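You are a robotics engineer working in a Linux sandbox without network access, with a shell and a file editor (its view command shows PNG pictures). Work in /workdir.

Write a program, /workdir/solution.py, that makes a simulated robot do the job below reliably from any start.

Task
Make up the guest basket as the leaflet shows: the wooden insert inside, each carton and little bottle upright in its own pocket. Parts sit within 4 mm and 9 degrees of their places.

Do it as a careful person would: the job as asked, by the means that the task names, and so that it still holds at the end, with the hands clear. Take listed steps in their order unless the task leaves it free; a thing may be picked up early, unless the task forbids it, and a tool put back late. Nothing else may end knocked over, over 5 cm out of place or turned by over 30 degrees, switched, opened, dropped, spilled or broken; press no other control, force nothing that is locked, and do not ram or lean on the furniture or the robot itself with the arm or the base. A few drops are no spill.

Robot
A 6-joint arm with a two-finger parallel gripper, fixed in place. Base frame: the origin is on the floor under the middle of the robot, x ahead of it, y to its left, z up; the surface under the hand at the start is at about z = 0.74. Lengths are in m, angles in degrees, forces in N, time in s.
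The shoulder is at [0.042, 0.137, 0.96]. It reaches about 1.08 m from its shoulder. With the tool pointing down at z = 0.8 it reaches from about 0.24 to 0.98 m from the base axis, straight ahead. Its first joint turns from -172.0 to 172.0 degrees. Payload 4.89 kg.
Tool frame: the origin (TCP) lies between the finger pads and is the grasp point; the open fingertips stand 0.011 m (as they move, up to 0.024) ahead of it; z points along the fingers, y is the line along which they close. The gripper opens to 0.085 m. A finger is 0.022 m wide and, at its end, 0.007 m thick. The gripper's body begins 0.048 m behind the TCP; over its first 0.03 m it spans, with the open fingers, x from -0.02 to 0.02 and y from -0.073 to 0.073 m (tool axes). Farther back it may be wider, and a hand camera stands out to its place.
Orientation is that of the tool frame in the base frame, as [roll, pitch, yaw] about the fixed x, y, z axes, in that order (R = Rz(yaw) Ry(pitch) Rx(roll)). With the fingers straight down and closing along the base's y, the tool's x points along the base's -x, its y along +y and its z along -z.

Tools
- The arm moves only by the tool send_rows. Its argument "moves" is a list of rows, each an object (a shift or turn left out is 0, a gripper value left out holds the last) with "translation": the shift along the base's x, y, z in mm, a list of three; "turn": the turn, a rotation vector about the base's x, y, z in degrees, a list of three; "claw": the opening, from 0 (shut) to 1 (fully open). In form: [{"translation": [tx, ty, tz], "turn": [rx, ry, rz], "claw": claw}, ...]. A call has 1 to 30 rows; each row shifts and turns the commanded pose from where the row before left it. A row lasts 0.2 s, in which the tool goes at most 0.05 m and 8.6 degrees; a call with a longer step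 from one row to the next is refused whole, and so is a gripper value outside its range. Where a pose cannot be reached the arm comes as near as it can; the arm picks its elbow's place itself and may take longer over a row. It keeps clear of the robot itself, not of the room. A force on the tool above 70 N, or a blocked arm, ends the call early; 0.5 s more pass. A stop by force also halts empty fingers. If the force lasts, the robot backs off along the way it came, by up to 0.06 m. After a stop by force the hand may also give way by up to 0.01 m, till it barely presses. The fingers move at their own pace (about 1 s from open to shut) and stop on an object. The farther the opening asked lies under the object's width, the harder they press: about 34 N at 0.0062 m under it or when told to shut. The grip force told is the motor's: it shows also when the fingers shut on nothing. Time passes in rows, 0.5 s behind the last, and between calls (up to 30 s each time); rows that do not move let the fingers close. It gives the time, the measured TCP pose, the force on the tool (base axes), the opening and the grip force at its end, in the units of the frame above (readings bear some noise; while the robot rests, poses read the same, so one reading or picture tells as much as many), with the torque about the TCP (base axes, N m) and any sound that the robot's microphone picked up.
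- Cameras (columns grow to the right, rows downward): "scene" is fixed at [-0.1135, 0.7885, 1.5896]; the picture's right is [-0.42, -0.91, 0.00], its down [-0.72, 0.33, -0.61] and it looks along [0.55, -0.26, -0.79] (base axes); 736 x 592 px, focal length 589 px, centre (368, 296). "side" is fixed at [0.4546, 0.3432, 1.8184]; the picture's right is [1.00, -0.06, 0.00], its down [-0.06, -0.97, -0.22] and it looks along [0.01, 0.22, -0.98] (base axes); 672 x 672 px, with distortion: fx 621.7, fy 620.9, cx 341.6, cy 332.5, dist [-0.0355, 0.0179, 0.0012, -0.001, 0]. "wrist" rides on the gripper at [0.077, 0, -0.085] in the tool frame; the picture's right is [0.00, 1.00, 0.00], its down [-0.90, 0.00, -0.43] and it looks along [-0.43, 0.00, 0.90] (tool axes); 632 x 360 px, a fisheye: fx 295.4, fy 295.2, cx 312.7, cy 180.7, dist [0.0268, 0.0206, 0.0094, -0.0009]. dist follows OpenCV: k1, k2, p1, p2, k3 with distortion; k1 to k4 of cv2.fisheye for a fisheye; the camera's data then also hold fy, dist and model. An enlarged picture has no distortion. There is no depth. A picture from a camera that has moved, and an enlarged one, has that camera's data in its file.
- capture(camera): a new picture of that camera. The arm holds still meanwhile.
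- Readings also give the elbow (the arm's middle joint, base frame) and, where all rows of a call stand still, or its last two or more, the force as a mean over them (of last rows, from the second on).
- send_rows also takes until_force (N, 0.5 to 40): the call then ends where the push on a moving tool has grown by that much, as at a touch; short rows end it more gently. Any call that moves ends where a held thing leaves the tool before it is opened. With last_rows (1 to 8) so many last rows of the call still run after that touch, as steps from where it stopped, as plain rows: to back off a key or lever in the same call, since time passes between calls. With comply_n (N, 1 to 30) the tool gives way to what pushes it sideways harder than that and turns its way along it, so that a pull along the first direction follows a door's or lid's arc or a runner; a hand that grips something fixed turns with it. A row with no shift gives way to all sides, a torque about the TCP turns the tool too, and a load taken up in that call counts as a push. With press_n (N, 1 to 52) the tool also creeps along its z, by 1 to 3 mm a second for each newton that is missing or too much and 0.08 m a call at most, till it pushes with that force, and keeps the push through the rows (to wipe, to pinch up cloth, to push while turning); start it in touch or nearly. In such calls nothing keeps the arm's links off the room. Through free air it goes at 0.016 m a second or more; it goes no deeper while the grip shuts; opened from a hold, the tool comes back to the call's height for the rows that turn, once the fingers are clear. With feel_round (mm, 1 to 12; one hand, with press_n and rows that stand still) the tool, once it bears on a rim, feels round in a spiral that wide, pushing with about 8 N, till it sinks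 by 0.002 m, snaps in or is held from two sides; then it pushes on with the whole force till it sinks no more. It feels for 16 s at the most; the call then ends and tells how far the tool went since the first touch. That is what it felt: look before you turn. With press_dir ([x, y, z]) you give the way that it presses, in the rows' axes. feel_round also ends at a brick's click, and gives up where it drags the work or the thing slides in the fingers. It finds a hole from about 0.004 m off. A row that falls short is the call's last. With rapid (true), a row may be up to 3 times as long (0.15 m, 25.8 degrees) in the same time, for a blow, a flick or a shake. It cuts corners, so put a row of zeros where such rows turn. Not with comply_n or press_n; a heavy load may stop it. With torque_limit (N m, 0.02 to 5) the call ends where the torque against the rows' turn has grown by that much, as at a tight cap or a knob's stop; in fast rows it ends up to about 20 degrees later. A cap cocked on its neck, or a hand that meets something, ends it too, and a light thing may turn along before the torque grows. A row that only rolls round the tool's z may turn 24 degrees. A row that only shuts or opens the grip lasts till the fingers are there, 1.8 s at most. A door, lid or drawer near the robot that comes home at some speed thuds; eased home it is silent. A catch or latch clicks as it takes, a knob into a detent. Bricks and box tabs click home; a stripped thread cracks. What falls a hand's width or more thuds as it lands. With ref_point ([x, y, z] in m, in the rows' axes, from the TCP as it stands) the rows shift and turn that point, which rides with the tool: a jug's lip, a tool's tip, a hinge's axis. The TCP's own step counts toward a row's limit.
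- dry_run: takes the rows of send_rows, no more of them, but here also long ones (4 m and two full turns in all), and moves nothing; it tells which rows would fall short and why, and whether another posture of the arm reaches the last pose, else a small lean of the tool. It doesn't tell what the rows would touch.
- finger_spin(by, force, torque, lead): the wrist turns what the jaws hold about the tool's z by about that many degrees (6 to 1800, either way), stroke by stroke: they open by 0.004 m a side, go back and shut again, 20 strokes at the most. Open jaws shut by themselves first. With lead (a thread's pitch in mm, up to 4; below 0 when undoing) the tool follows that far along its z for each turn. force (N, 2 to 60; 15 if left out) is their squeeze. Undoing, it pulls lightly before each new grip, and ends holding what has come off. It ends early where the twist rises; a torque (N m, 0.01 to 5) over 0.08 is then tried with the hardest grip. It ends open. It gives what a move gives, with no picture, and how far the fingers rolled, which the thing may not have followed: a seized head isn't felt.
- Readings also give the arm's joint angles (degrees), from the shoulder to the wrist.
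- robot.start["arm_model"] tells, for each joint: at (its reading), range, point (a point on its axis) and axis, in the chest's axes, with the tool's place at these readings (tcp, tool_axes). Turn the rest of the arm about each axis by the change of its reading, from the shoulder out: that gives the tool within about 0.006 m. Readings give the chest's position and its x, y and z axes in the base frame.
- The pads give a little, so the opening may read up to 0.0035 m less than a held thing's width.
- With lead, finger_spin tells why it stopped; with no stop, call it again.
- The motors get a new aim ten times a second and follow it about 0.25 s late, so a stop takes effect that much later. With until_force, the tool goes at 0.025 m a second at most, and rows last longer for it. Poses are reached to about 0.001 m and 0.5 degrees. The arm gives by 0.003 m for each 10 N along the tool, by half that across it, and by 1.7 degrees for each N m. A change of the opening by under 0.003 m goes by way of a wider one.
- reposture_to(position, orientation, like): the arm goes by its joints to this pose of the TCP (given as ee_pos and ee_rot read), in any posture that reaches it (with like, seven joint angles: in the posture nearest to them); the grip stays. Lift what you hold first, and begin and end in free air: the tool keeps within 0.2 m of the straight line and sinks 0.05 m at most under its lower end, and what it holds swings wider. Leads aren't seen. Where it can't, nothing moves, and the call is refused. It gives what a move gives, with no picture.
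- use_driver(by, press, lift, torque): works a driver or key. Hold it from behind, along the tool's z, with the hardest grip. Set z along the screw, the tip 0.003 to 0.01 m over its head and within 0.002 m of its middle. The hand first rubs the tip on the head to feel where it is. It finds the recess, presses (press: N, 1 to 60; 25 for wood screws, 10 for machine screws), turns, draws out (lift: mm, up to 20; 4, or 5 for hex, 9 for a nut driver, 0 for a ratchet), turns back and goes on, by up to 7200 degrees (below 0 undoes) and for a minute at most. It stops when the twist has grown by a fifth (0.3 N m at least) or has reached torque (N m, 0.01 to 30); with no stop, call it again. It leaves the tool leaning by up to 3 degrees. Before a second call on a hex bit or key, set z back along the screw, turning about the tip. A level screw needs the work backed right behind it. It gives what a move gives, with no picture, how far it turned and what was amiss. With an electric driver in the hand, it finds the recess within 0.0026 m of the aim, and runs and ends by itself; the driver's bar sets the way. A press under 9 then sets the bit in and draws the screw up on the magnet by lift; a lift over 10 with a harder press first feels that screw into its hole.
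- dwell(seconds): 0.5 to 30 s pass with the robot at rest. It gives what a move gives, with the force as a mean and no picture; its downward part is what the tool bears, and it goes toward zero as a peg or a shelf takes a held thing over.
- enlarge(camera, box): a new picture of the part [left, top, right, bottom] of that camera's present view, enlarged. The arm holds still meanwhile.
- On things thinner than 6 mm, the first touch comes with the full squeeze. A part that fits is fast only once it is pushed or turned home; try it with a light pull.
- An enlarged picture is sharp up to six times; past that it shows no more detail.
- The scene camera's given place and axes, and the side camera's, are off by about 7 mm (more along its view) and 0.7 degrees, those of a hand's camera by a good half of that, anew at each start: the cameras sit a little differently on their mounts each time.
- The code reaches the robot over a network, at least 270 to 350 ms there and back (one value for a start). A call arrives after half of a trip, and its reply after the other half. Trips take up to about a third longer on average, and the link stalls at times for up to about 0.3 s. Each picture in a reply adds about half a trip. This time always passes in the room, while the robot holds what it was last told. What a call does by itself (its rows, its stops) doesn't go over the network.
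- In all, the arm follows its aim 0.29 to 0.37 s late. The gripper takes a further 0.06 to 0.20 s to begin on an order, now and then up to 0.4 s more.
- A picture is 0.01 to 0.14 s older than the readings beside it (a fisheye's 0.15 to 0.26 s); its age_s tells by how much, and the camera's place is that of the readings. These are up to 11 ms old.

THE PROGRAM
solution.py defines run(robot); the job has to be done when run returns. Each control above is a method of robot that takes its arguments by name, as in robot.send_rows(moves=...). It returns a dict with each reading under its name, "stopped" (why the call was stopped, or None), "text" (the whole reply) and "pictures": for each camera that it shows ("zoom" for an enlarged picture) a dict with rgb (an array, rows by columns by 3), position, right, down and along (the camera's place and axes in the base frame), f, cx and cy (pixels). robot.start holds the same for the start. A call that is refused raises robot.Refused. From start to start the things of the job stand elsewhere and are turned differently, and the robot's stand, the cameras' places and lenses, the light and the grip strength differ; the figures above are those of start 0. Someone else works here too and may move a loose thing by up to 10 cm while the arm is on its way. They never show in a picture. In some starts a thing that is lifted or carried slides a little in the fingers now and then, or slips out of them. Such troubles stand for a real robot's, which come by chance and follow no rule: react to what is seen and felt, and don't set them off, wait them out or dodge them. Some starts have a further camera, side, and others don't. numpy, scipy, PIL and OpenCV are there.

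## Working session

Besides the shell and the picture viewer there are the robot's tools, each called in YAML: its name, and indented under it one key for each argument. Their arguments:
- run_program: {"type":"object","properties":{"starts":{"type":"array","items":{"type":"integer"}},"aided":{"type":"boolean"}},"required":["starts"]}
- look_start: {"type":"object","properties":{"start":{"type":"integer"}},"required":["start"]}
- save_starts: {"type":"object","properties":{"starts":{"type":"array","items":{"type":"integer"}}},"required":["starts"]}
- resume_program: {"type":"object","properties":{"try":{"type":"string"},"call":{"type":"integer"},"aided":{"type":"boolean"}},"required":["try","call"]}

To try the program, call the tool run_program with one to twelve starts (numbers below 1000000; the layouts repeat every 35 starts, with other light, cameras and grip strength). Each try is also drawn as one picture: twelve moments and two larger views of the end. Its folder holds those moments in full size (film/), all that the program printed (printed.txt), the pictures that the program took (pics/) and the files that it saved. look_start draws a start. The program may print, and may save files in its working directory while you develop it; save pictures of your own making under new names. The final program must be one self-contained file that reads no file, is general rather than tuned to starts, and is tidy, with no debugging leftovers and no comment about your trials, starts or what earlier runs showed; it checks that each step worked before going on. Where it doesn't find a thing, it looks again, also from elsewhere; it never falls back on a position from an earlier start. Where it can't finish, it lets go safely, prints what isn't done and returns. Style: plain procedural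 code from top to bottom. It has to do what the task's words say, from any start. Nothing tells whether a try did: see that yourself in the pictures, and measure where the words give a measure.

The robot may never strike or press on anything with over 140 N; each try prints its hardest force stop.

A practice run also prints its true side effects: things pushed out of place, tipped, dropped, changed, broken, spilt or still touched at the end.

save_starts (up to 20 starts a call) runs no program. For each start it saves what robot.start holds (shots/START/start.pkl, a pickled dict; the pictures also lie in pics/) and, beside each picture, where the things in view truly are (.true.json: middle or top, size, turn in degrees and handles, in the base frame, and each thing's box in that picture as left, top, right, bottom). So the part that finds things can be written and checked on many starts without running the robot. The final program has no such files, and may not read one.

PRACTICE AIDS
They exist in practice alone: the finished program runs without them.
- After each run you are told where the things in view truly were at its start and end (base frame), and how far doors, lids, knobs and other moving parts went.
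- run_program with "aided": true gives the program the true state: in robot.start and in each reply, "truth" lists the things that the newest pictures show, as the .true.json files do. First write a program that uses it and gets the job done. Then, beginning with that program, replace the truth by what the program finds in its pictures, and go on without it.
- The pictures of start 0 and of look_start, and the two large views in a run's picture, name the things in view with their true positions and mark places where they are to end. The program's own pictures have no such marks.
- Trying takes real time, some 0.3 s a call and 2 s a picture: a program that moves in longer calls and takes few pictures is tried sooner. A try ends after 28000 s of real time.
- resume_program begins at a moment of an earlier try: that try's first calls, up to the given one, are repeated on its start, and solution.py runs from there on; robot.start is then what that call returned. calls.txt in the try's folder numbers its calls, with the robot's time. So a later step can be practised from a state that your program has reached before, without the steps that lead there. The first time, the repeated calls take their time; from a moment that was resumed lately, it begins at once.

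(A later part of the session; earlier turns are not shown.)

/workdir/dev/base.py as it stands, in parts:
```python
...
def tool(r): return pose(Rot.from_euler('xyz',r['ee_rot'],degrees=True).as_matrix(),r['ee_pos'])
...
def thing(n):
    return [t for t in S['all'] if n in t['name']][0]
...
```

View /workdir/tmp/a.jpg

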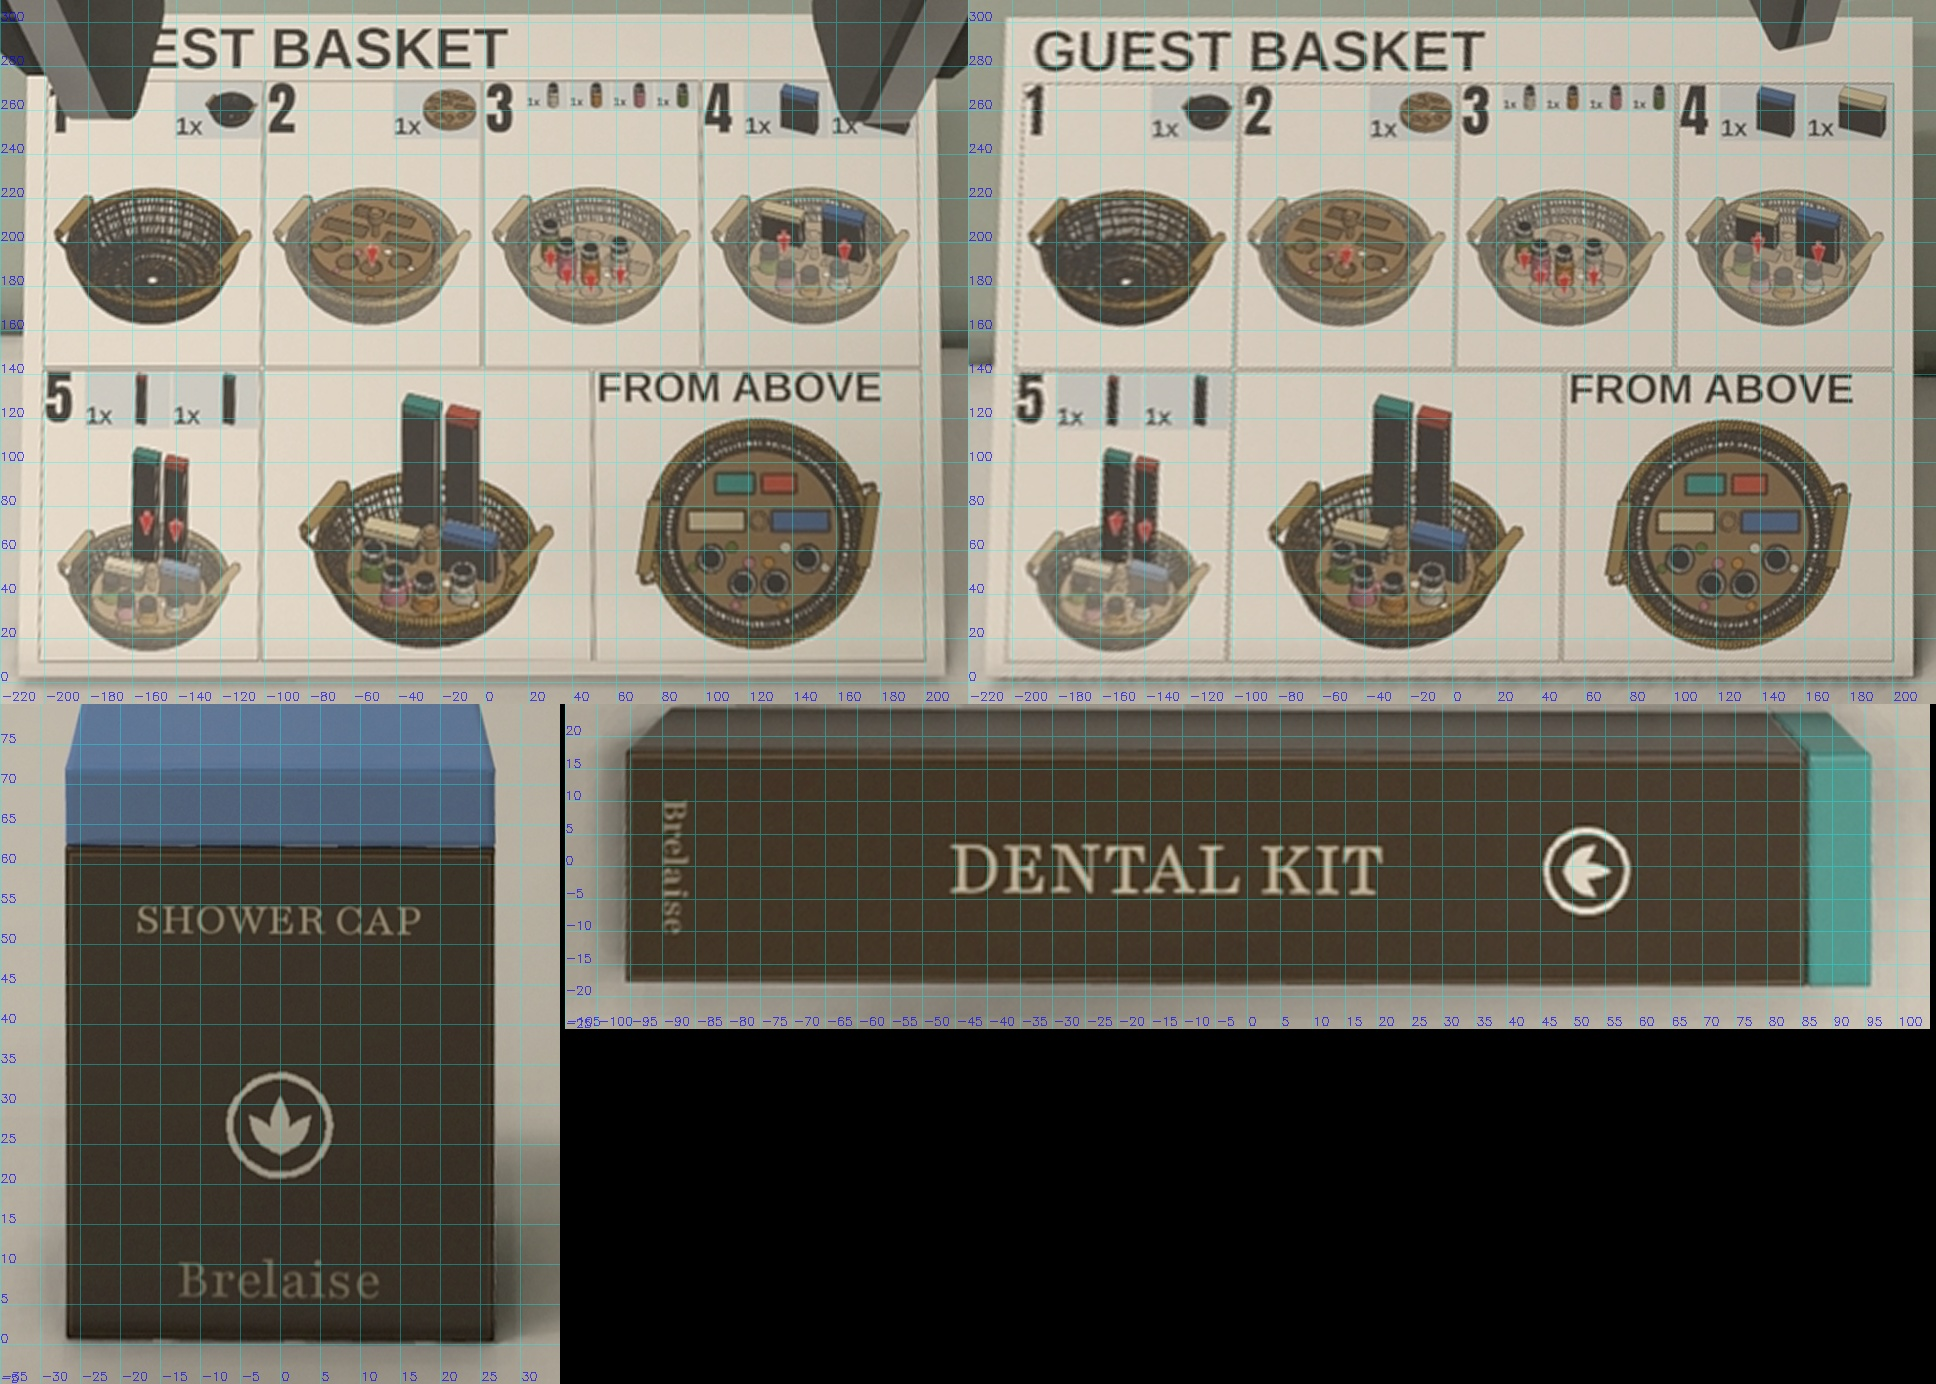

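```bash
cd /workdir; mkdir -p src; cat > src/a_model.py <<'E'
"""Make up the guest basket: the insert, then the bottles, the small cartons and the long cartons.

Lengths are in mm and angles in degrees. A pose is a 4 x 4 matrix in the base frame. Each thing has
its origin in the middle of its foot, z up along it and x along its width.
"""
from functools import lru_cache

import cv2
import numpy as np
from scipy.spatial.transform import Rotation

TABLE = 740.0
CARRY = TABLE + 102.0  # nothing that stands on the table reaches this high, the leaflet aside

BOTTLES = {"shampoo": "green", "conditioner": "pink", "bath gel": "orange", "lotion": "white"}
CARTONS = {"soap": ("cream", 53.7, 17.8, 51.8), "shower cap": ("blue", 53.7, 17.8, 71.8),
           "dental kit": ("teal", 35.7, 16.8, 191.7), "comb": ("red", 30.7, 15.8, 191.7)}
POCKETS = {"shampoo": (-47, -24), "conditioner": (-16, -48), "bath gel": (16, -48), "lotion": (47, -24),
           "soap": (-41, 12), "shower cap": (41, 12), "dental kit": (-22.5, 48), "comb": (20.5, 48)}
STEPS = [["insert"], ["shampoo", "conditioner", "bath gel", "lotion"], ["soap", "shower cap"],
         ["dental kit", "comb"]]
BAND = 9.7  # height of a carton's coloured end
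INSERT_TOP, POCKET_FLOOR, BASKET_FLOOR = 26.0, 4.0, 5.0
LEAFLET_SLOPE = 60.0

world = {}  # the pose of each thing whose place is known
state = {}  # the robot, its last readings, what it holds and its camera's calibration


# ---------------------------------------------------------------- poses

def frame(at=(0, 0, 0), turn=(0, 0, 0)):
    pose = np.eye(4)
    pose[:3, :3] = cv2.Rodrigues(np.radians(np.asarray(turn, float)))[0]
    pose[:3, 3] = at
    return pose


def inverse(pose):
    back = np.eye(4)
    back[:3, :3] = pose[:3, :3].T
    back[:3, 3] = -pose[:3, :3].T @ pose[:3, 3]
    return back


def moved(pose, points):
    return np.asarray(points, float) @ pose[:3, :3].T + pose[:3, 3]


def shifted(pose, by):
    pose = pose.copy()
    pose[:3, 3] += by
    return pose


def raised(pose, by):
    return shifted(pose, (0, 0, by))


def turn_between(a, b):
    return Rotation.from_matrix(b[:3, :3] @ a[:3, :3].T).as_rotvec(degrees=True)


def between(a, b, part):
    pose = frame(turn=turn_between(a, b) * part) @ a
    pose[:3, 3] = a[:3, 3] + (b[:3, 3] - a[:3, 3]) * part
    return pose


def size(vector):
    return float(np.linalg.norm(vector))


def unit(vectors):
    return vectors / (np.linalg.norm(vectors, axis=-1, keepdims=True) + 1e-12)


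def wrapped(angle, period=360.0):
    return (angle + period / 2) % period - period / 2


def heading(vector):
    return float(np.degrees(np.arctan2(vector[1], vector[0])))


def lean(a, b=np.eye(4)):
    """The angle between the z axes of two poses."""
    return float(np.degrees(np.arccos(np.clip(a[:3, 2] @ b[:3, 2], -1, 1))))


# ---------------------------------------------------------------- the arm

AXIS = np.array([60.0, 0.0, 960.0])
UPPER_ARM, FOREARM, OFFSET, WRIST, HAND = 425.0, 392.0, 134.0, 100.0, 242.0
LOWEST = np.array([-165, -90, 13, -60, 15, -170])
HIGHEST = np.array([165, 108, 150, 265, 165, 170])
DOWN = frame(turn=(0, 180, 0))


def joints(tool):
    """The six joint angles for a pose of the tool, with the elbow up; None if it is out of range."""
    z = tool[:3, 2]
    wrist = tool[:3, 3] - HAND * z - AXIS
    span = np.hypot(wrist[0], wrist[1])
    if span < 2 * OFFSET:
        return None
    swing = np.arctan2(wrist[1], wrist[0]) - np.arcsin(OFFSET / span)
    out = np.array([np.cos(swing), np.sin(swing), 0])
    pitch = np.arctan2(-z @ out, -z[2])
    a, b = wrist @ out - WRIST * np.cos(pitch), wrist[2] + WRIST * np.sin(pitch)
    cosine = (a * a + b * b - UPPER_ARM ** 2 - FOREARM ** 2) / (2 * UPPER_ARM * FOREARM)
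    if abs(cosine) > 1:
        return None
    elbow = np.arccos(cosine)
    shoulder = np.arctan2(a, b) - np.arctan2(FOREARM * np.sin(elbow), UPPER_ARM + FOREARM * cosine)
    back = np.array([0, 0, np.sin(pitch)]) - out * np.cos(pitch)
    roll = np.arctan2(-back @ tool[:3, 1], back @ tool[:3, 0])
    side = np.arccos(np.clip(z[1] * out[0] - z[0] * out[1], -1, 1))
    return np.degrees([swing, shoulder, elbow, shoulder + elbow - pitch, side, roll])


def reachable(tool, slack=0.0):
    angles = joints(tool)
    return angles is not None and (angles > LOWEST - slack).all() and (angles < HIGHEST + slack).all()


def arm_frames(angles):
    """The poses of the elbow, the two wrist housings and the tool."""
    elbow = frame(AXIS, (0, 0, angles[0])) @ frame(turn=(0, angles[1], 0)) @ frame((0, 0, UPPER_ARM))
    first = elbow @ frame(turn=(0, angles[2], 0)) @ frame((0, 0, FOREARM), (0, -angles[3], 0))
    second = first @ frame((0, OFFSET, 0), (90 - angles[4], 0, 0))
    return elbow, first, second, second @ frame((WRIST, 0, -HAND)) @ DOWN @ frame(turn=(0, 0, angles[5]))


# ---------------------------------------------------------------- shapes

def block(x, y, z, kind="box"):
    ends = np.array([x, y, z], float)
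    return kind, frame(ends.mean(axis=1)), np.abs(ends[:, 1] - ends[:, 0]) / 2


def rod(radius, z, y=0.0):
    return block((-radius, radius), (y - radius, y + radius), z, "rod")


@lru_cache(None)
def solids(name):
    if name in BOTTLES:
        return [rod(12.1, (0, 55))]
    if name in CARTONS:
        _, width, depth, height = CARTONS[name]
        return [block((-width / 2, width / 2), (-depth / 2, depth / 2), (0, height))]
    if name == "insert":
        return [rod(79, (0, INSERT_TOP)), rod(5, (INSERT_TOP, 49), 12), rod(9.5, (49, 66), 12)]
    if name == "basket":
        handles = [("box", frame((107 * s, 4.5 * s, 76), (0, 0, -8)), np.array([8.0, 45, 13])) for s in (-1, 1)]
        return [("bowl", frame((0, 0, 32)), np.array([110.0, 110, 32]))] + handles
    board = frame(turn=(LEAFLET_SLOPE, 0, 0)) @ frame((0, 152, -2))
    return [("box", board, np.array([210.0, 152, 3])), block((-210, 210), (20, 193), (0, 4))]


def fingertip(opening):
    """How far the fingertips stand ahead of the TCP."""
    return float(np.sqrt(57.0 ** 2 - (opening / 2 - 5.5) ** 2) - 32.5)


def hand_solids(opening, tip):
    """The fingers first, then the rest of the hand, in the tool frame."""
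    half = opening / 2
    parts = []
    for x, y, z in [((-11, 11), (half, half + 7), (tip - 38, tip)),
                    ((-7.5, 7.5), (half + 7, half + 13.5), (tip - 42, tip - 6)),
                    ((-16, 16), (half, half + 33), (tip - 58, tip - 41)),
                    ((-18, 18), (min(half, 10), half / 2 + 52), (-65, tip - 58)),
                    ((-15, 15), (30, half / 5 + 66), (-97, -65))]:
        parts += [block(x, y, z), block(x, (-y[0], -y[1]), z)]
    return parts + [block((-20, 20), (-40, 40), (-105, -48)), rod(39, (-215, -100)),
                    block((-56, -30), (-17, 17), (-124, -81)), block((38, 70), (-10, 10), (-128, -100)),
                    ("box", frame((83, 0, -97), (0, -25.5, 0)), np.array([13.0, 14, 13]))]


def distance(solid, points):
    """How far points lie outside a solid, given in the solid's thing's frame."""
    kind, pose, half = solid
    local = (points - pose[:3, 3]) @ pose[:3, :3]
    if kind == "bowl":
        section = np.stack([np.hypot(local[:, 0], local[:, 1]), local[:, 2] + 32], axis=1)
        outline = np.array([[0, 0], [86, 0], [96, 25], [104.5, 58]])
        gaps = []
        for a, b in zip(outline, outline[1:]):
            along = np.clip((section - a) @ (b - a) / ((b - a) @ (b - a)), 0, 1)
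            gaps.append(np.linalg.norm(section - a - along[:, None] * (b - a), axis=1))
        return np.min(gaps, axis=0) - BASKET_FLOOR
    over = np.abs(local) - half
    if kind == "rod":
        over = np.stack([np.hypot(local[:, 0], local[:, 1]) - half[0], over[:, 2]], axis=1)
    return np.linalg.norm(np.maximum(over, 0), axis=1) + np.minimum(over.max(axis=1), 0)


def skin(solid, spacing):
    """Points on the surface of a box or rod, with their normals."""
    kind, pose, half = solid
    grids = [np.linspace(-h, h, int(2 * h / spacing) + 2) for h in half]
    points, normals = [], []
    for axis in range(3) if kind == "box" else [2]:
        for sign in (-1, 1):
            face = np.stack(np.meshgrid(*[[sign * half[axis]] if k == axis else grids[k] for k in range(3)]), -1)
            face = face.reshape(-1, 3)
            if kind == "rod":
                face = face[np.hypot(face[:, 0], face[:, 1]) < half[0]]
            points.append(face)
            normals.append(np.tile(np.eye(3)[axis] * sign, (len(face), 1)))
    if kind == "rod":
        ring = circle(int(2 * np.pi * half[0] / spacing) + 4)
        points += [ring * half[0] + (0, 0, z) for z in grids[2]]
        normals += [ring] * len(grids[2])
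    return moved(pose, np.vstack(points)), np.vstack(normals) @ pose[:3, :3].T


def circle(count):
    angles = (np.arange(count) + 0.5) * 2 * np.pi / count
    return np.stack([np.cos(angles), np.sin(angles), 0 * angles], axis=1)


@lru_cache(None)
def hull(name):
    return np.vstack([skin(solid, 9 if name == "insert" else 6)[0] for solid in solids(name)])


@lru_cache(None)
def hand_hull(opening, width):
    """Points on the hand as it closes from the opening to the width, each with a margin of its own."""
    points, margins = [], []
    for index, solid in enumerate(hand_solids(opening, fingertip(width))):
        points.append(skin(solid, 5 if index < 4 else 13)[0])
        margins.append(np.full(len(points[-1]), 0.0 if index < 4 else 2.0 if index < 6 else 5.0))
    return np.vstack(points), np.concatenate(margins)


def middle(name, pose):
    kind, centre, half = solids(name)[0]
    return moved(pose, centre[:3, 3])


def extent(name):
    kind, centre, half = solids(name)[0]
    return {"basket": 135.0, "insert": 82.0}.get(name, size(half[1:] if kind == "rod" else half))


def gap_to(name, pose, points, margins=0.0):
    """The least distance of points, less their margins, to a thing."""
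    local = moved(inverse(pose), points)
    margins = np.broadcast_to(margins, len(points))
    near = np.linalg.norm(points - middle(name, pose), axis=1) - margins < extent(name) + 40
    if not near.any():
        return 40.0
    return min(float((distance(solid, local[near]) - margins[near]).min()) for solid in solids(name))


def gap(points, margins=0.0, skip=()):
    return min([40.0] + [gap_to(name, pose, points, margins) for name, pose in world.items() if name not in skip])


def robot_points(tool, opening, width):
    """Points on the hand and the lower arm, with their margins."""
    points, margins = hand_hull(round(opening), round(width))
    elbow, first, second, _ = arm_frames(joints(tool))
    links = np.vstack([moved(first, [(0, y, 0) for y in (-25, 25, 75)]),
                       moved(second, [(x, 0, 0) for x in (-25, 25, 60)] + [(WRIST, 0, z) for z in (-25, 25)]),
                       np.linspace(first[:3, 3], elbow[:3, 3], 6)[1:]])
    return np.vstack([moved(tool, points), links]), np.concatenate([margins, np.full(len(links), 60.0)])
E
cat > src/b_motion.py <<'E'


# ---------------------------------------------------------------- moving

def read(reply):
    state["tool"] = frame(np.array(reply["ee_pos"]) * 1000,
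                          Rotation.from_euler("xyz", reply["ee_rot"], degrees=True).as_rotvec(degrees=True))
    state["opening"] = reply["opening"] * 1000
    state["force"] = np.array(reply["force"])
    state["squeeze"] = reply["grasp_force"]
    return reply["stopped"]


def paced(leg, step):
    """Poses along a leg, one for each row, easing in and out."""
    efforts = [max(size(b[:3, 3] - a[:3, 3]) / step, size(turn_between(a, b)) / min(7.5, step / 2))
               for a, b in zip(leg, leg[1:])]
    marks = np.concatenate([[0], np.cumsum(efforts)]) + np.arange(len(leg)) * 1e-9
    count = 1
    while True:
        speeds = np.minimum(1, 0.4 * np.minimum(np.arange(count) + 1, count - np.arange(count)))
        if speeds.sum() >= marks[-1]:
            break
        count += 1
    spots = np.interp(np.cumsum(speeds) / speeds.sum() * marks[-1], marks, np.arange(len(leg)))
    return [between(leg[min(int(s), len(leg) - 2)], leg[min(int(s), len(leg) - 2) + 1],
                    s - min(int(s), len(leg) - 2)) for s in spots]


def follow(legs, step=44.0, **options):
    """Go along the legs, each a list of poses. Gives the reason if the arm was stopped."""
    poses = [state["tool"]]
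    for leg in legs:
        poses += paced([poses[-1]] + list(leg), step)
    rows = [{"translation": (b[:3, 3] - a[:3, 3]).tolist(), "turn": turn_between(a, b).tolist()}
            for a, b in zip(poses, poses[1:])]
    if not options:
        rows.append({"translation": [0, 0, 0]})
    for first in range(0, len(rows), 30):
        stopped = read(state["robot"].send_rows(moves=rows[first:first + 30], **options))
        if stopped:
            return stopped
    return None


def settle(target, point=(0, 0, 0), within=0.45):
    """Bring the tool to a nearby pose, till a point that rides with it is closely in place."""
    for _ in range(4):
        off = size(moved(state["tool"], point) - moved(target, point))
        if off < within and size(turn_between(state["tool"], target)) < 0.4:
            break
        if follow([[target]], step=20):
            break


def feel(target, force, step=5.0):
    """Go straight to a pose, stopping at a touch. True if nothing was touched."""
    return not follow([[target]], step=step, until_force=force)


def set_fingers(opening):
    read(state["robot"].send_rows(moves=[{"claw": float(np.clip(opening / 85, 0, 1))}]))


def moving_points(tool):
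    """Points on the robot and on what it holds."""
    points, margins = robot_points(tool, state["opening"], state["opening"])
    if not state["held"]:
        return points, margins
    load = moved(tool @ state["grip"], hull(state["held"]))
    return np.vstack([points, load]), np.concatenate([margins, np.zeros(len(load))])


def underside(tool):
    points, margins = moving_points(tool)
    return float((points[:, 2] - margins).min())


def route(target):
    """Up, across and down to a pose, as low as is clear; None if there is no such way."""
    start, end = joints(state["tool"]), joints(target)
    if start is None or end is None:
        return None
    count = int(max(np.abs(end - start).max() / 5, size(target[:3, 3] - state["tool"][:3, 3]) / 20)) + 2
    for lift in (0, 30, 60, 115, 170, 230, 300):
        way = []
        for part in np.linspace(0, 1, count):
            pose = arm_frames(start + (end - start) * part)[3]
            pose = raised(pose, max(0, CARRY + lift - underside(pose)))
            if not reachable(pose, slack=4) or gap(*moving_points(pose)) < 8:
                break
            way.append(pose)
        else:
            return [way[:1], way[1:], [target]]
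    return None


def travel(target):
    """Go to a pose over everything on the table. True if the tool got there."""
    legs = route(target)
    if legs is None:
        return False
    ends = [state["tool"]] + [leg[-1] for leg in legs]
    legs = [leg for leg, a, b in zip(legs, ends, ends[1:]) if len(leg) > 1 or size(b[:3, 3] - a[:3, 3]) > 0.5]
    return not follow(legs, step=36 if state["held"] else 44)
E
cat > src/d_plan.py <<'E'


# ---------------------------------------------------------------- choosing a grasp

def grasp_families(name):
    """Ways to hold a thing: (cost, width, the tool's poses in the thing's frame), cheapest first."""
    if name == "insert":
        sides = [(0, 19.0, range(0, 360, 15), (0, 12), [(0, 55)], [(0, 9), (0.5, 6)])]
    elif name in BOTTLES:
        sides = [(0, 23.6, range(0, 360, 15), (0, 0), [(0, 46), (1, 36), (2, 26)], [(0, 9), (0.3, 5), (1, 1)])]
    else:
        _, width, depth, height = CARTONS[name]
        levels = [(0, height - 10), (0.5, height - 22), (2, height / 2)]
        if height > 100:
            levels = [(0, height - 22), (0.3, height - 36), (0.6, height - 50), (1, height - 10), (2, height / 2)]
        reaches = [(0, 9), (0.3, 6), (0.6, 1.5), (0.8, -1.8)]
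        sides = [(0, depth, (0, 180), (0, 0), levels, reaches), (1, width, (90, 270), (0, 0), levels, reaches)]
    families = []
    for side_cost, width, spins, axis, levels, reaches in sides:
        for tilt in (0, 15, 30, 45, 60, 75, 90, 135, -15, -30, -45, -90):
            for level_cost, level in levels:
                for reach_cost, reach in reaches:
                    hand = frame(turn=(0, -tilt, 0)) @ DOWN @ frame((0, 0, reach - fingertip(width)))
                    poses = [frame((*axis, level), (0, 0, spin)) @ hand for spin in spins]
                    cost = side_cost + level_cost + reach_cost + abs(tilt) / 20 + (tilt < 0)
                    families.append((cost, width, poses))
    return sorted(families, key=lambda family: family[0])


def hand_fit(name, pose, tool, width, plays):
    """How well the hand goes down to a thing at this pose: (cost, opening), or None."""
    if tool[2, 2] > -0.45 or not reachable(tool) or not reachable(raised(tool, 110)):
        return None
    angles = joints(tool)
    strain = abs(angles[5]) / 150 + max(0, 35 - angles[2]) / 20 + max(0, abs(angles[4] - 90) - 45) / 15
    for rank, play in enumerate(plays):
        points, margins = robot_points(tool, width + play, width)
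        if (points[:, 2] - margins).min() < TABLE + 1.2 or gap_to(name, pose, points, margins) < 1.0:
            return None
        room = 40.0
        for height in (0, 12, 25, 45, 70, 100):
            room = min(room, gap(points + (0, 0, height), margins, skip=(name,)))
            if room < 1.0:
                break
        else:
            return strain + rank + max(0, 9 - room) / 3, width + play
    return None


def plan_move(name, start, goals, limit=np.inf):
    """The best grasp that takes a thing from its start to one of the goals, given as (cost, pose)."""
    best, known = None, {}
    for base_cost, width, grasps in grasp_families(name):
        if base_cost >= limit:
            break
        for grasp in grasps:
            pick = hand_fit(name, start, start @ grasp, width, (13, 7))
            if pick is None:
                continue
            for goal_cost, goal in goals:
                if base_cost + pick[0] + goal_cost >= limit:
                    continue
                key = tuple(np.round((goal @ grasp)[:3] * (20, 20, 20, 2)).astype(int).ravel())
                if key not in known:
                    known[key] = hand_fit(name, goal, goal @ grasp, width, (8, 3.5))
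                if known[key] is None:
                    continue
                swing = abs(joints(start @ grasp)[5] - joints(goal @ grasp)[5]) / 300
                cost = base_cost + pick[0] + goal_cost + known[key][0] + swing
                if cost < limit:
                    limit = cost
                    best = {"grasp": grasp, "width": width, "goal": goal, "cost": cost,
                            "opening": pick[1], "release": known[key][1]}
    return best


def home_base(name):
    return world["basket" if name == "insert" else "insert"]


def home(name):
    if name == "insert":
        return raised(world["basket"], BASKET_FLOOR)
    return world["insert"] @ frame((*POCKETS[name], POCKET_FLOOR))


def home_goals(name):
    """The poses in which a thing may be set down in its place."""
    pose = home(name)
    if name == "insert":
        away = unit(pose[:3, 3] * (1, 1, 0))
        turned = [pose @ frame(turn=(0, 0, spin)) for spin in (0, 180)]
        return [(2 * (1 - goal[:3, 1] @ away), goal) for goal in turned]
    if name in BOTTLES:
        return [(0, pose @ frame(turn=(0, 0, spin))) for spin in range(0, 360, 15)]
    poses = [(0, pose)]
    if CARTONS[name][3] > 100:
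        # Leant outward within its pocket's play, a long carton leaves room for a finger beside its neighbour.
        outward = np.sign(POCKETS[name][0])
        poses.append((1.5, pose @ frame((0, 0, 11), (0, 3.5 * outward, 0)) @ frame((0, 0, -10))))
    return [(cost, goal @ frame(turn=(0, 0, spin))) for cost, goal in poses for spin in (0, 180)]


def resting(name):
    """The ways in which a thing can rest on a level surface, with its middle over the origin."""
    if name not in POCKETS:
        return [frame()]
    half = solids(name)[0][2]
    poses = [frame(), frame((0, half[2], half[1]), (90, 0, 0))]
    if name in CARTONS:
        poses.append(frame((-half[2], 0, half[0]), (0, 90, 0)))
    return poses + [frame((0, 0, 2 * half[2]), (180, 0, 0))]


def free_spots(name):
    """Places on the table, among those where things stood, that are roomy and in easy reach."""
    outline = cv2.convexHull(np.array(state["ground"], np.float32))
    here = middle(name, world[name])
    spots = []
    for x in np.arange(outline[..., 0].min(), outline[..., 0].max(), 30):
        for y in np.arange(outline[..., 1].min(), outline[..., 1].max(), 30):
            out = np.hypot(x - AXIS[0], y)
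            if cv2.pointPolygonTest(outline, (float(x), float(y)), False) < 0 or not 420 < out < 830:
                continue
            spot = np.array([x, y, TABLE + 30])
            room = min(min(distance(solid, moved(inverse(pose), [spot]))[0] for solid in solids(other))
                       for other, pose in world.items() if other != name)
            if room > extent(name) + 15:
                spots.append((size(spot - here) / 4 - min(room - extent(name), 90), x, y))
    chosen = []
    for _, x, y in sorted(spots):
        if all(np.hypot(x - a, y - b) > 80 for a, b in chosen):
            chosen.append((x, y))
    return chosen[:5]


def plan_detour(name):
    """A move to a free place on the table from which the thing can be taken home."""
    start = world[name]
    long = name in CARTONS and CARTONS[name][3] > 100
    ways = resting(name)[1:2] if long else resting(name)[:2]
    for rest in ways:
        for x, y in free_spots(name):
            out = heading((x - AXIS[0], y))
            goals = []
            for spin in range(0, 360, 30):
                goal = frame((x, y, TABLE), (0, 0, out + spin)) @ rest
                onward = plan_move(name, goal, home_goals(name), limit=12)
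                if onward and gap(moved(goal, hull(name)), skip=(name,)) > 15:
                    goals.append((onward["cost"], goal))
            plan = plan_move(name, start, goals)
            if plan:
                return plan
    return None
E
cat > tmp/plantest.py <<'E'
import sys,json,pickle,time
exec(open('src/a_model.py').read()+open('src/b_motion.py').read()+open('src/d_plan.py').read())
np.set_printoptions(precision=1,suppress=True)
NAMES={'guest basket':'basket','wooden insert':'insert','guest soap carton':'soap','shower cap carton':'shower cap','dental kit carton':'dental kit','comb carton':'comb','guest shampoo miniature':'shampoo','guest conditioner miniature':'conditioner','guest bath gel miniature':'bath gel','guest lotion miniature':'lotion','leaflet':'leaflet'}
def from_truth(t):
    n=NAMES[t['name']]; c=np.array(t['centre'])*1000; h=t['size'][2]*1000
    if n=='leaflet': return n,frame((c[0],c[1],TABLE),(0,0,t['yaw']))@frame((0,-96,0))
    if t['tilt']>45: return n,frame(c,(0,0,t['yaw']))@frame(turn=(-90,0,0))@frame((0,0,-h/2))
    return n,frame((c[0],c[1],t['foot_top_z'][0]*1000),(0,0,t['yaw']))
if __name__=='__main__':
  T=frame((500,300,900),(10,170,20)); q=joints(T); print(q,np.abs(arm_frames(q)[3]-T).max())
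  for i in map(int,sys.argv[1:]):
    world.clear()
    for t in json.load(open(f'shots/{i}/pics/000_scene.true.json'))['things']:
        n,p=from_truth(t); world[n]=p
        if t['tilt']>45: world[n][2,3]=TABLE+CARTONS[n][2]/2
    state['ground']=[middle(n,p)[:2] for n,p in world.items() if n!='leaflet']
    print('start',i)
    for n in sum(STEPS,[]):
      for k in range(3):
        t0=time.time(); p=plan_move(n,world[n],home_goals(n)); kind='home'
        if p is None: p=plan_detour(n); kind='DETOUR'
        if p is None: print('  ',n,'NO PLAN'); world[n]=home(n); break
        G=p['grasp']; print('  ',n,kind,'cost %.1f w %.0f open %.0f rel %.0f tilt %.0f'%(p['cost'],p['width'],p['opening'],p['release'],lean(G,DOWN)),'tip',moved(G,(0,0,fingertip(p['width']))),'q7',joints(world[n]@G)[5].round(),joints(p['goal']@G)[5].round(),'lean %.1f'%lean(p['goal']),'%.1fs'%(time.time()-t0))
        world[n]=p['goal']
        if kind=='home': break
E
python3 tmp/plantest.py 0 1 21 5
```

```text
Still running in the background as job /tmp/bash_jobs.1000/065874448f61 (pid 1642).
```

```bash
cat /tmp/bash_jobs.1000/065874448f61/stdout; cat /tmp/bash_jobs.1000/065874448f61/stderr; cat /tmp/bash_jobs.1000/065874448f61/rc; kill -- -$(cat /tmp/bash_jobs.1000/065874448f61/pid) 2>/dev/null; sleep 1; ps aux | grep python | head; cd /workdir; ls -la . src dev tmp runs
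```

```text
agent     1649 99.1  0.0      0     0 ?        Z    19:32  11:38 [python3.13] <defunct>
agent     1791  0.0  0.0   4320  2608 ?        S    19:44   0:00 grep python
.:
total 44
drwxr-xr-x  9 agent agent 4096 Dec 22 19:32 .
drwxr-xr-x 22 root  root  4096 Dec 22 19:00 ..
drwxr-xr-x  2 agent agent 4096 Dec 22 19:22 dev
drwxr-xr-x  2 agent agent 4096 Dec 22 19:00 pics
drwxr-xr-x  9 agent agent 4096 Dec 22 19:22 runs
drwxr-xr-x 37 agent agent 4096 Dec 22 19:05 shots
-rw-r--r--  1 agent agent 6398 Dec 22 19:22 solution.py
drwxr-xr-x  2 agent agent 4096 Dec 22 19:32 src
drwxr-xr-x  3 agent agent 4096 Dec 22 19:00 start0
drwxr-xr-x  2 agent agent 4096 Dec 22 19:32 tmp

dev:
total 20
drwxr-xr-x 2 agent agent 4096 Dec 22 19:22 .
drwxr-xr-x 9 agent agent 4096 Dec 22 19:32 ..
-rw-r--r-- 1 agent agent 4534 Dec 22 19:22 base.py
-rw-r--r-- 1 agent agent 1864 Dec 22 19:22 t1.py

runs:
total 36
drwxr-xr-x 9 agent agent 4096 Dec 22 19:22 .
drwxr-xr-x 9 agent agent 4096 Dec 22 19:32 ..
drwxr-xr-x 3 agent agent 4096 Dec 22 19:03 002_start1
drwxr-xr-x 4 agent agent 4096 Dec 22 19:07 004_start0
drwxr-xr-x 4 agent agent 4096 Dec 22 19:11 005_start0
drwxr-xr-x 4 agent agent 4096 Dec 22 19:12 006_start0
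drwxr-xr-x 4 agent agent 4096 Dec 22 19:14 007_start0
drwxr-xr-x 4 agent agent 4096 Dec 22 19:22 008_start0
drwxr-xr-x 4 agent agent 4096 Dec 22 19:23 009_start0

src:
total 36
drwxr-xr-x 2 agent agent  4096 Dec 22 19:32 .
drwxr-xr-x 9 agent agent  4096 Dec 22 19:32 ..
-rw-r--r-- 1 agent agent 10928 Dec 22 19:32 a_model.py
-rw-r--r-- 1 agent agent  4193 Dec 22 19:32 b_motion.py
-rw-r--r-- 1 agent agent  7149 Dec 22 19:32 d_plan.py

tmp:
total 5168
drwxr-xr-x 2 agent agent   4096 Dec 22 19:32 .
drwxr-xr-x 9 agent agent   4096 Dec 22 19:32 ..
-rw-r--r-- 1 agent agent 665110 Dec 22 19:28 a.jpg
-rw-r--r-- 1 agent agent    571 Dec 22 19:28 aim.py
-rw-r--r-- 1 agent agent 185402 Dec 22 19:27 b.jpg
-rw-r--r-- 1 agent agent    926 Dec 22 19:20 ba.py
-rw-r--r-- 1 agent agent   2327 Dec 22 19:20 ba2.py
-rw-r--r-- 1 agent agent   3002 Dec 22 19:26 ba3.py
-rw-r--r-- 1 agent agent    320 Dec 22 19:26 cal0.npy
-rw-r--r-- 1 agent agent   1013 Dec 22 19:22 grip.py
-rw-r--r-- 1 agent agent   1768 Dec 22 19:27 m1.py
-rw-r--r-- 1 agent agent   1058 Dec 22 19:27 m2.py
-rw-r--r-- 1 agent agent    643 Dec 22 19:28 m3.py
-rw-r--r-- 1 agent agent 586121 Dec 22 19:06 m_scene_0.jpg
-rw-r--r-- 1 agent agent 587006 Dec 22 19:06 m_scene_1.jpg
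-rw-r--r-- 1 agent agent 536707 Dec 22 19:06 m_scene_2.jpg
-rw-r--r-- 1 agent agent 473338 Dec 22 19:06 m_side_0.jpg
-rw-r--r-- 1 agent agent 501865 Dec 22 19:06 m_side_1.jpg
-rw-r--r-- 1 agent agent 466829 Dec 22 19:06 m_side_2.jpg
-rw-r--r-- 1 agent agent 391739 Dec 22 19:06 m_wrist_0.jpg
-rw-r--r-- 1 agent agent 384682 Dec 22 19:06 m_wrist_1.jpg
-rw-r--r-- 1 agent agent 376130 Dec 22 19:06 m_wrist_2.jpg
-rw-r--r-- 1 agent agent    705 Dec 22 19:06 mont.py
-rw-r--r-- 1 agent agent   1931 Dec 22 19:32 plantest.py
-rw-r--r-- 1 agent agent   2327 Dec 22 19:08 stat.py
-rw-r--r-- 1 agent agent    593 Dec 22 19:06 survey.py
-rw-r--r-- 1 agent agent  48121 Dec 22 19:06 survey.txt
-rw-r--r-- 1 agent agent    567 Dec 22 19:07 tile.pycat: /tmp/bash_jobs.1000/065874448f61/rc: No such file or directory
```

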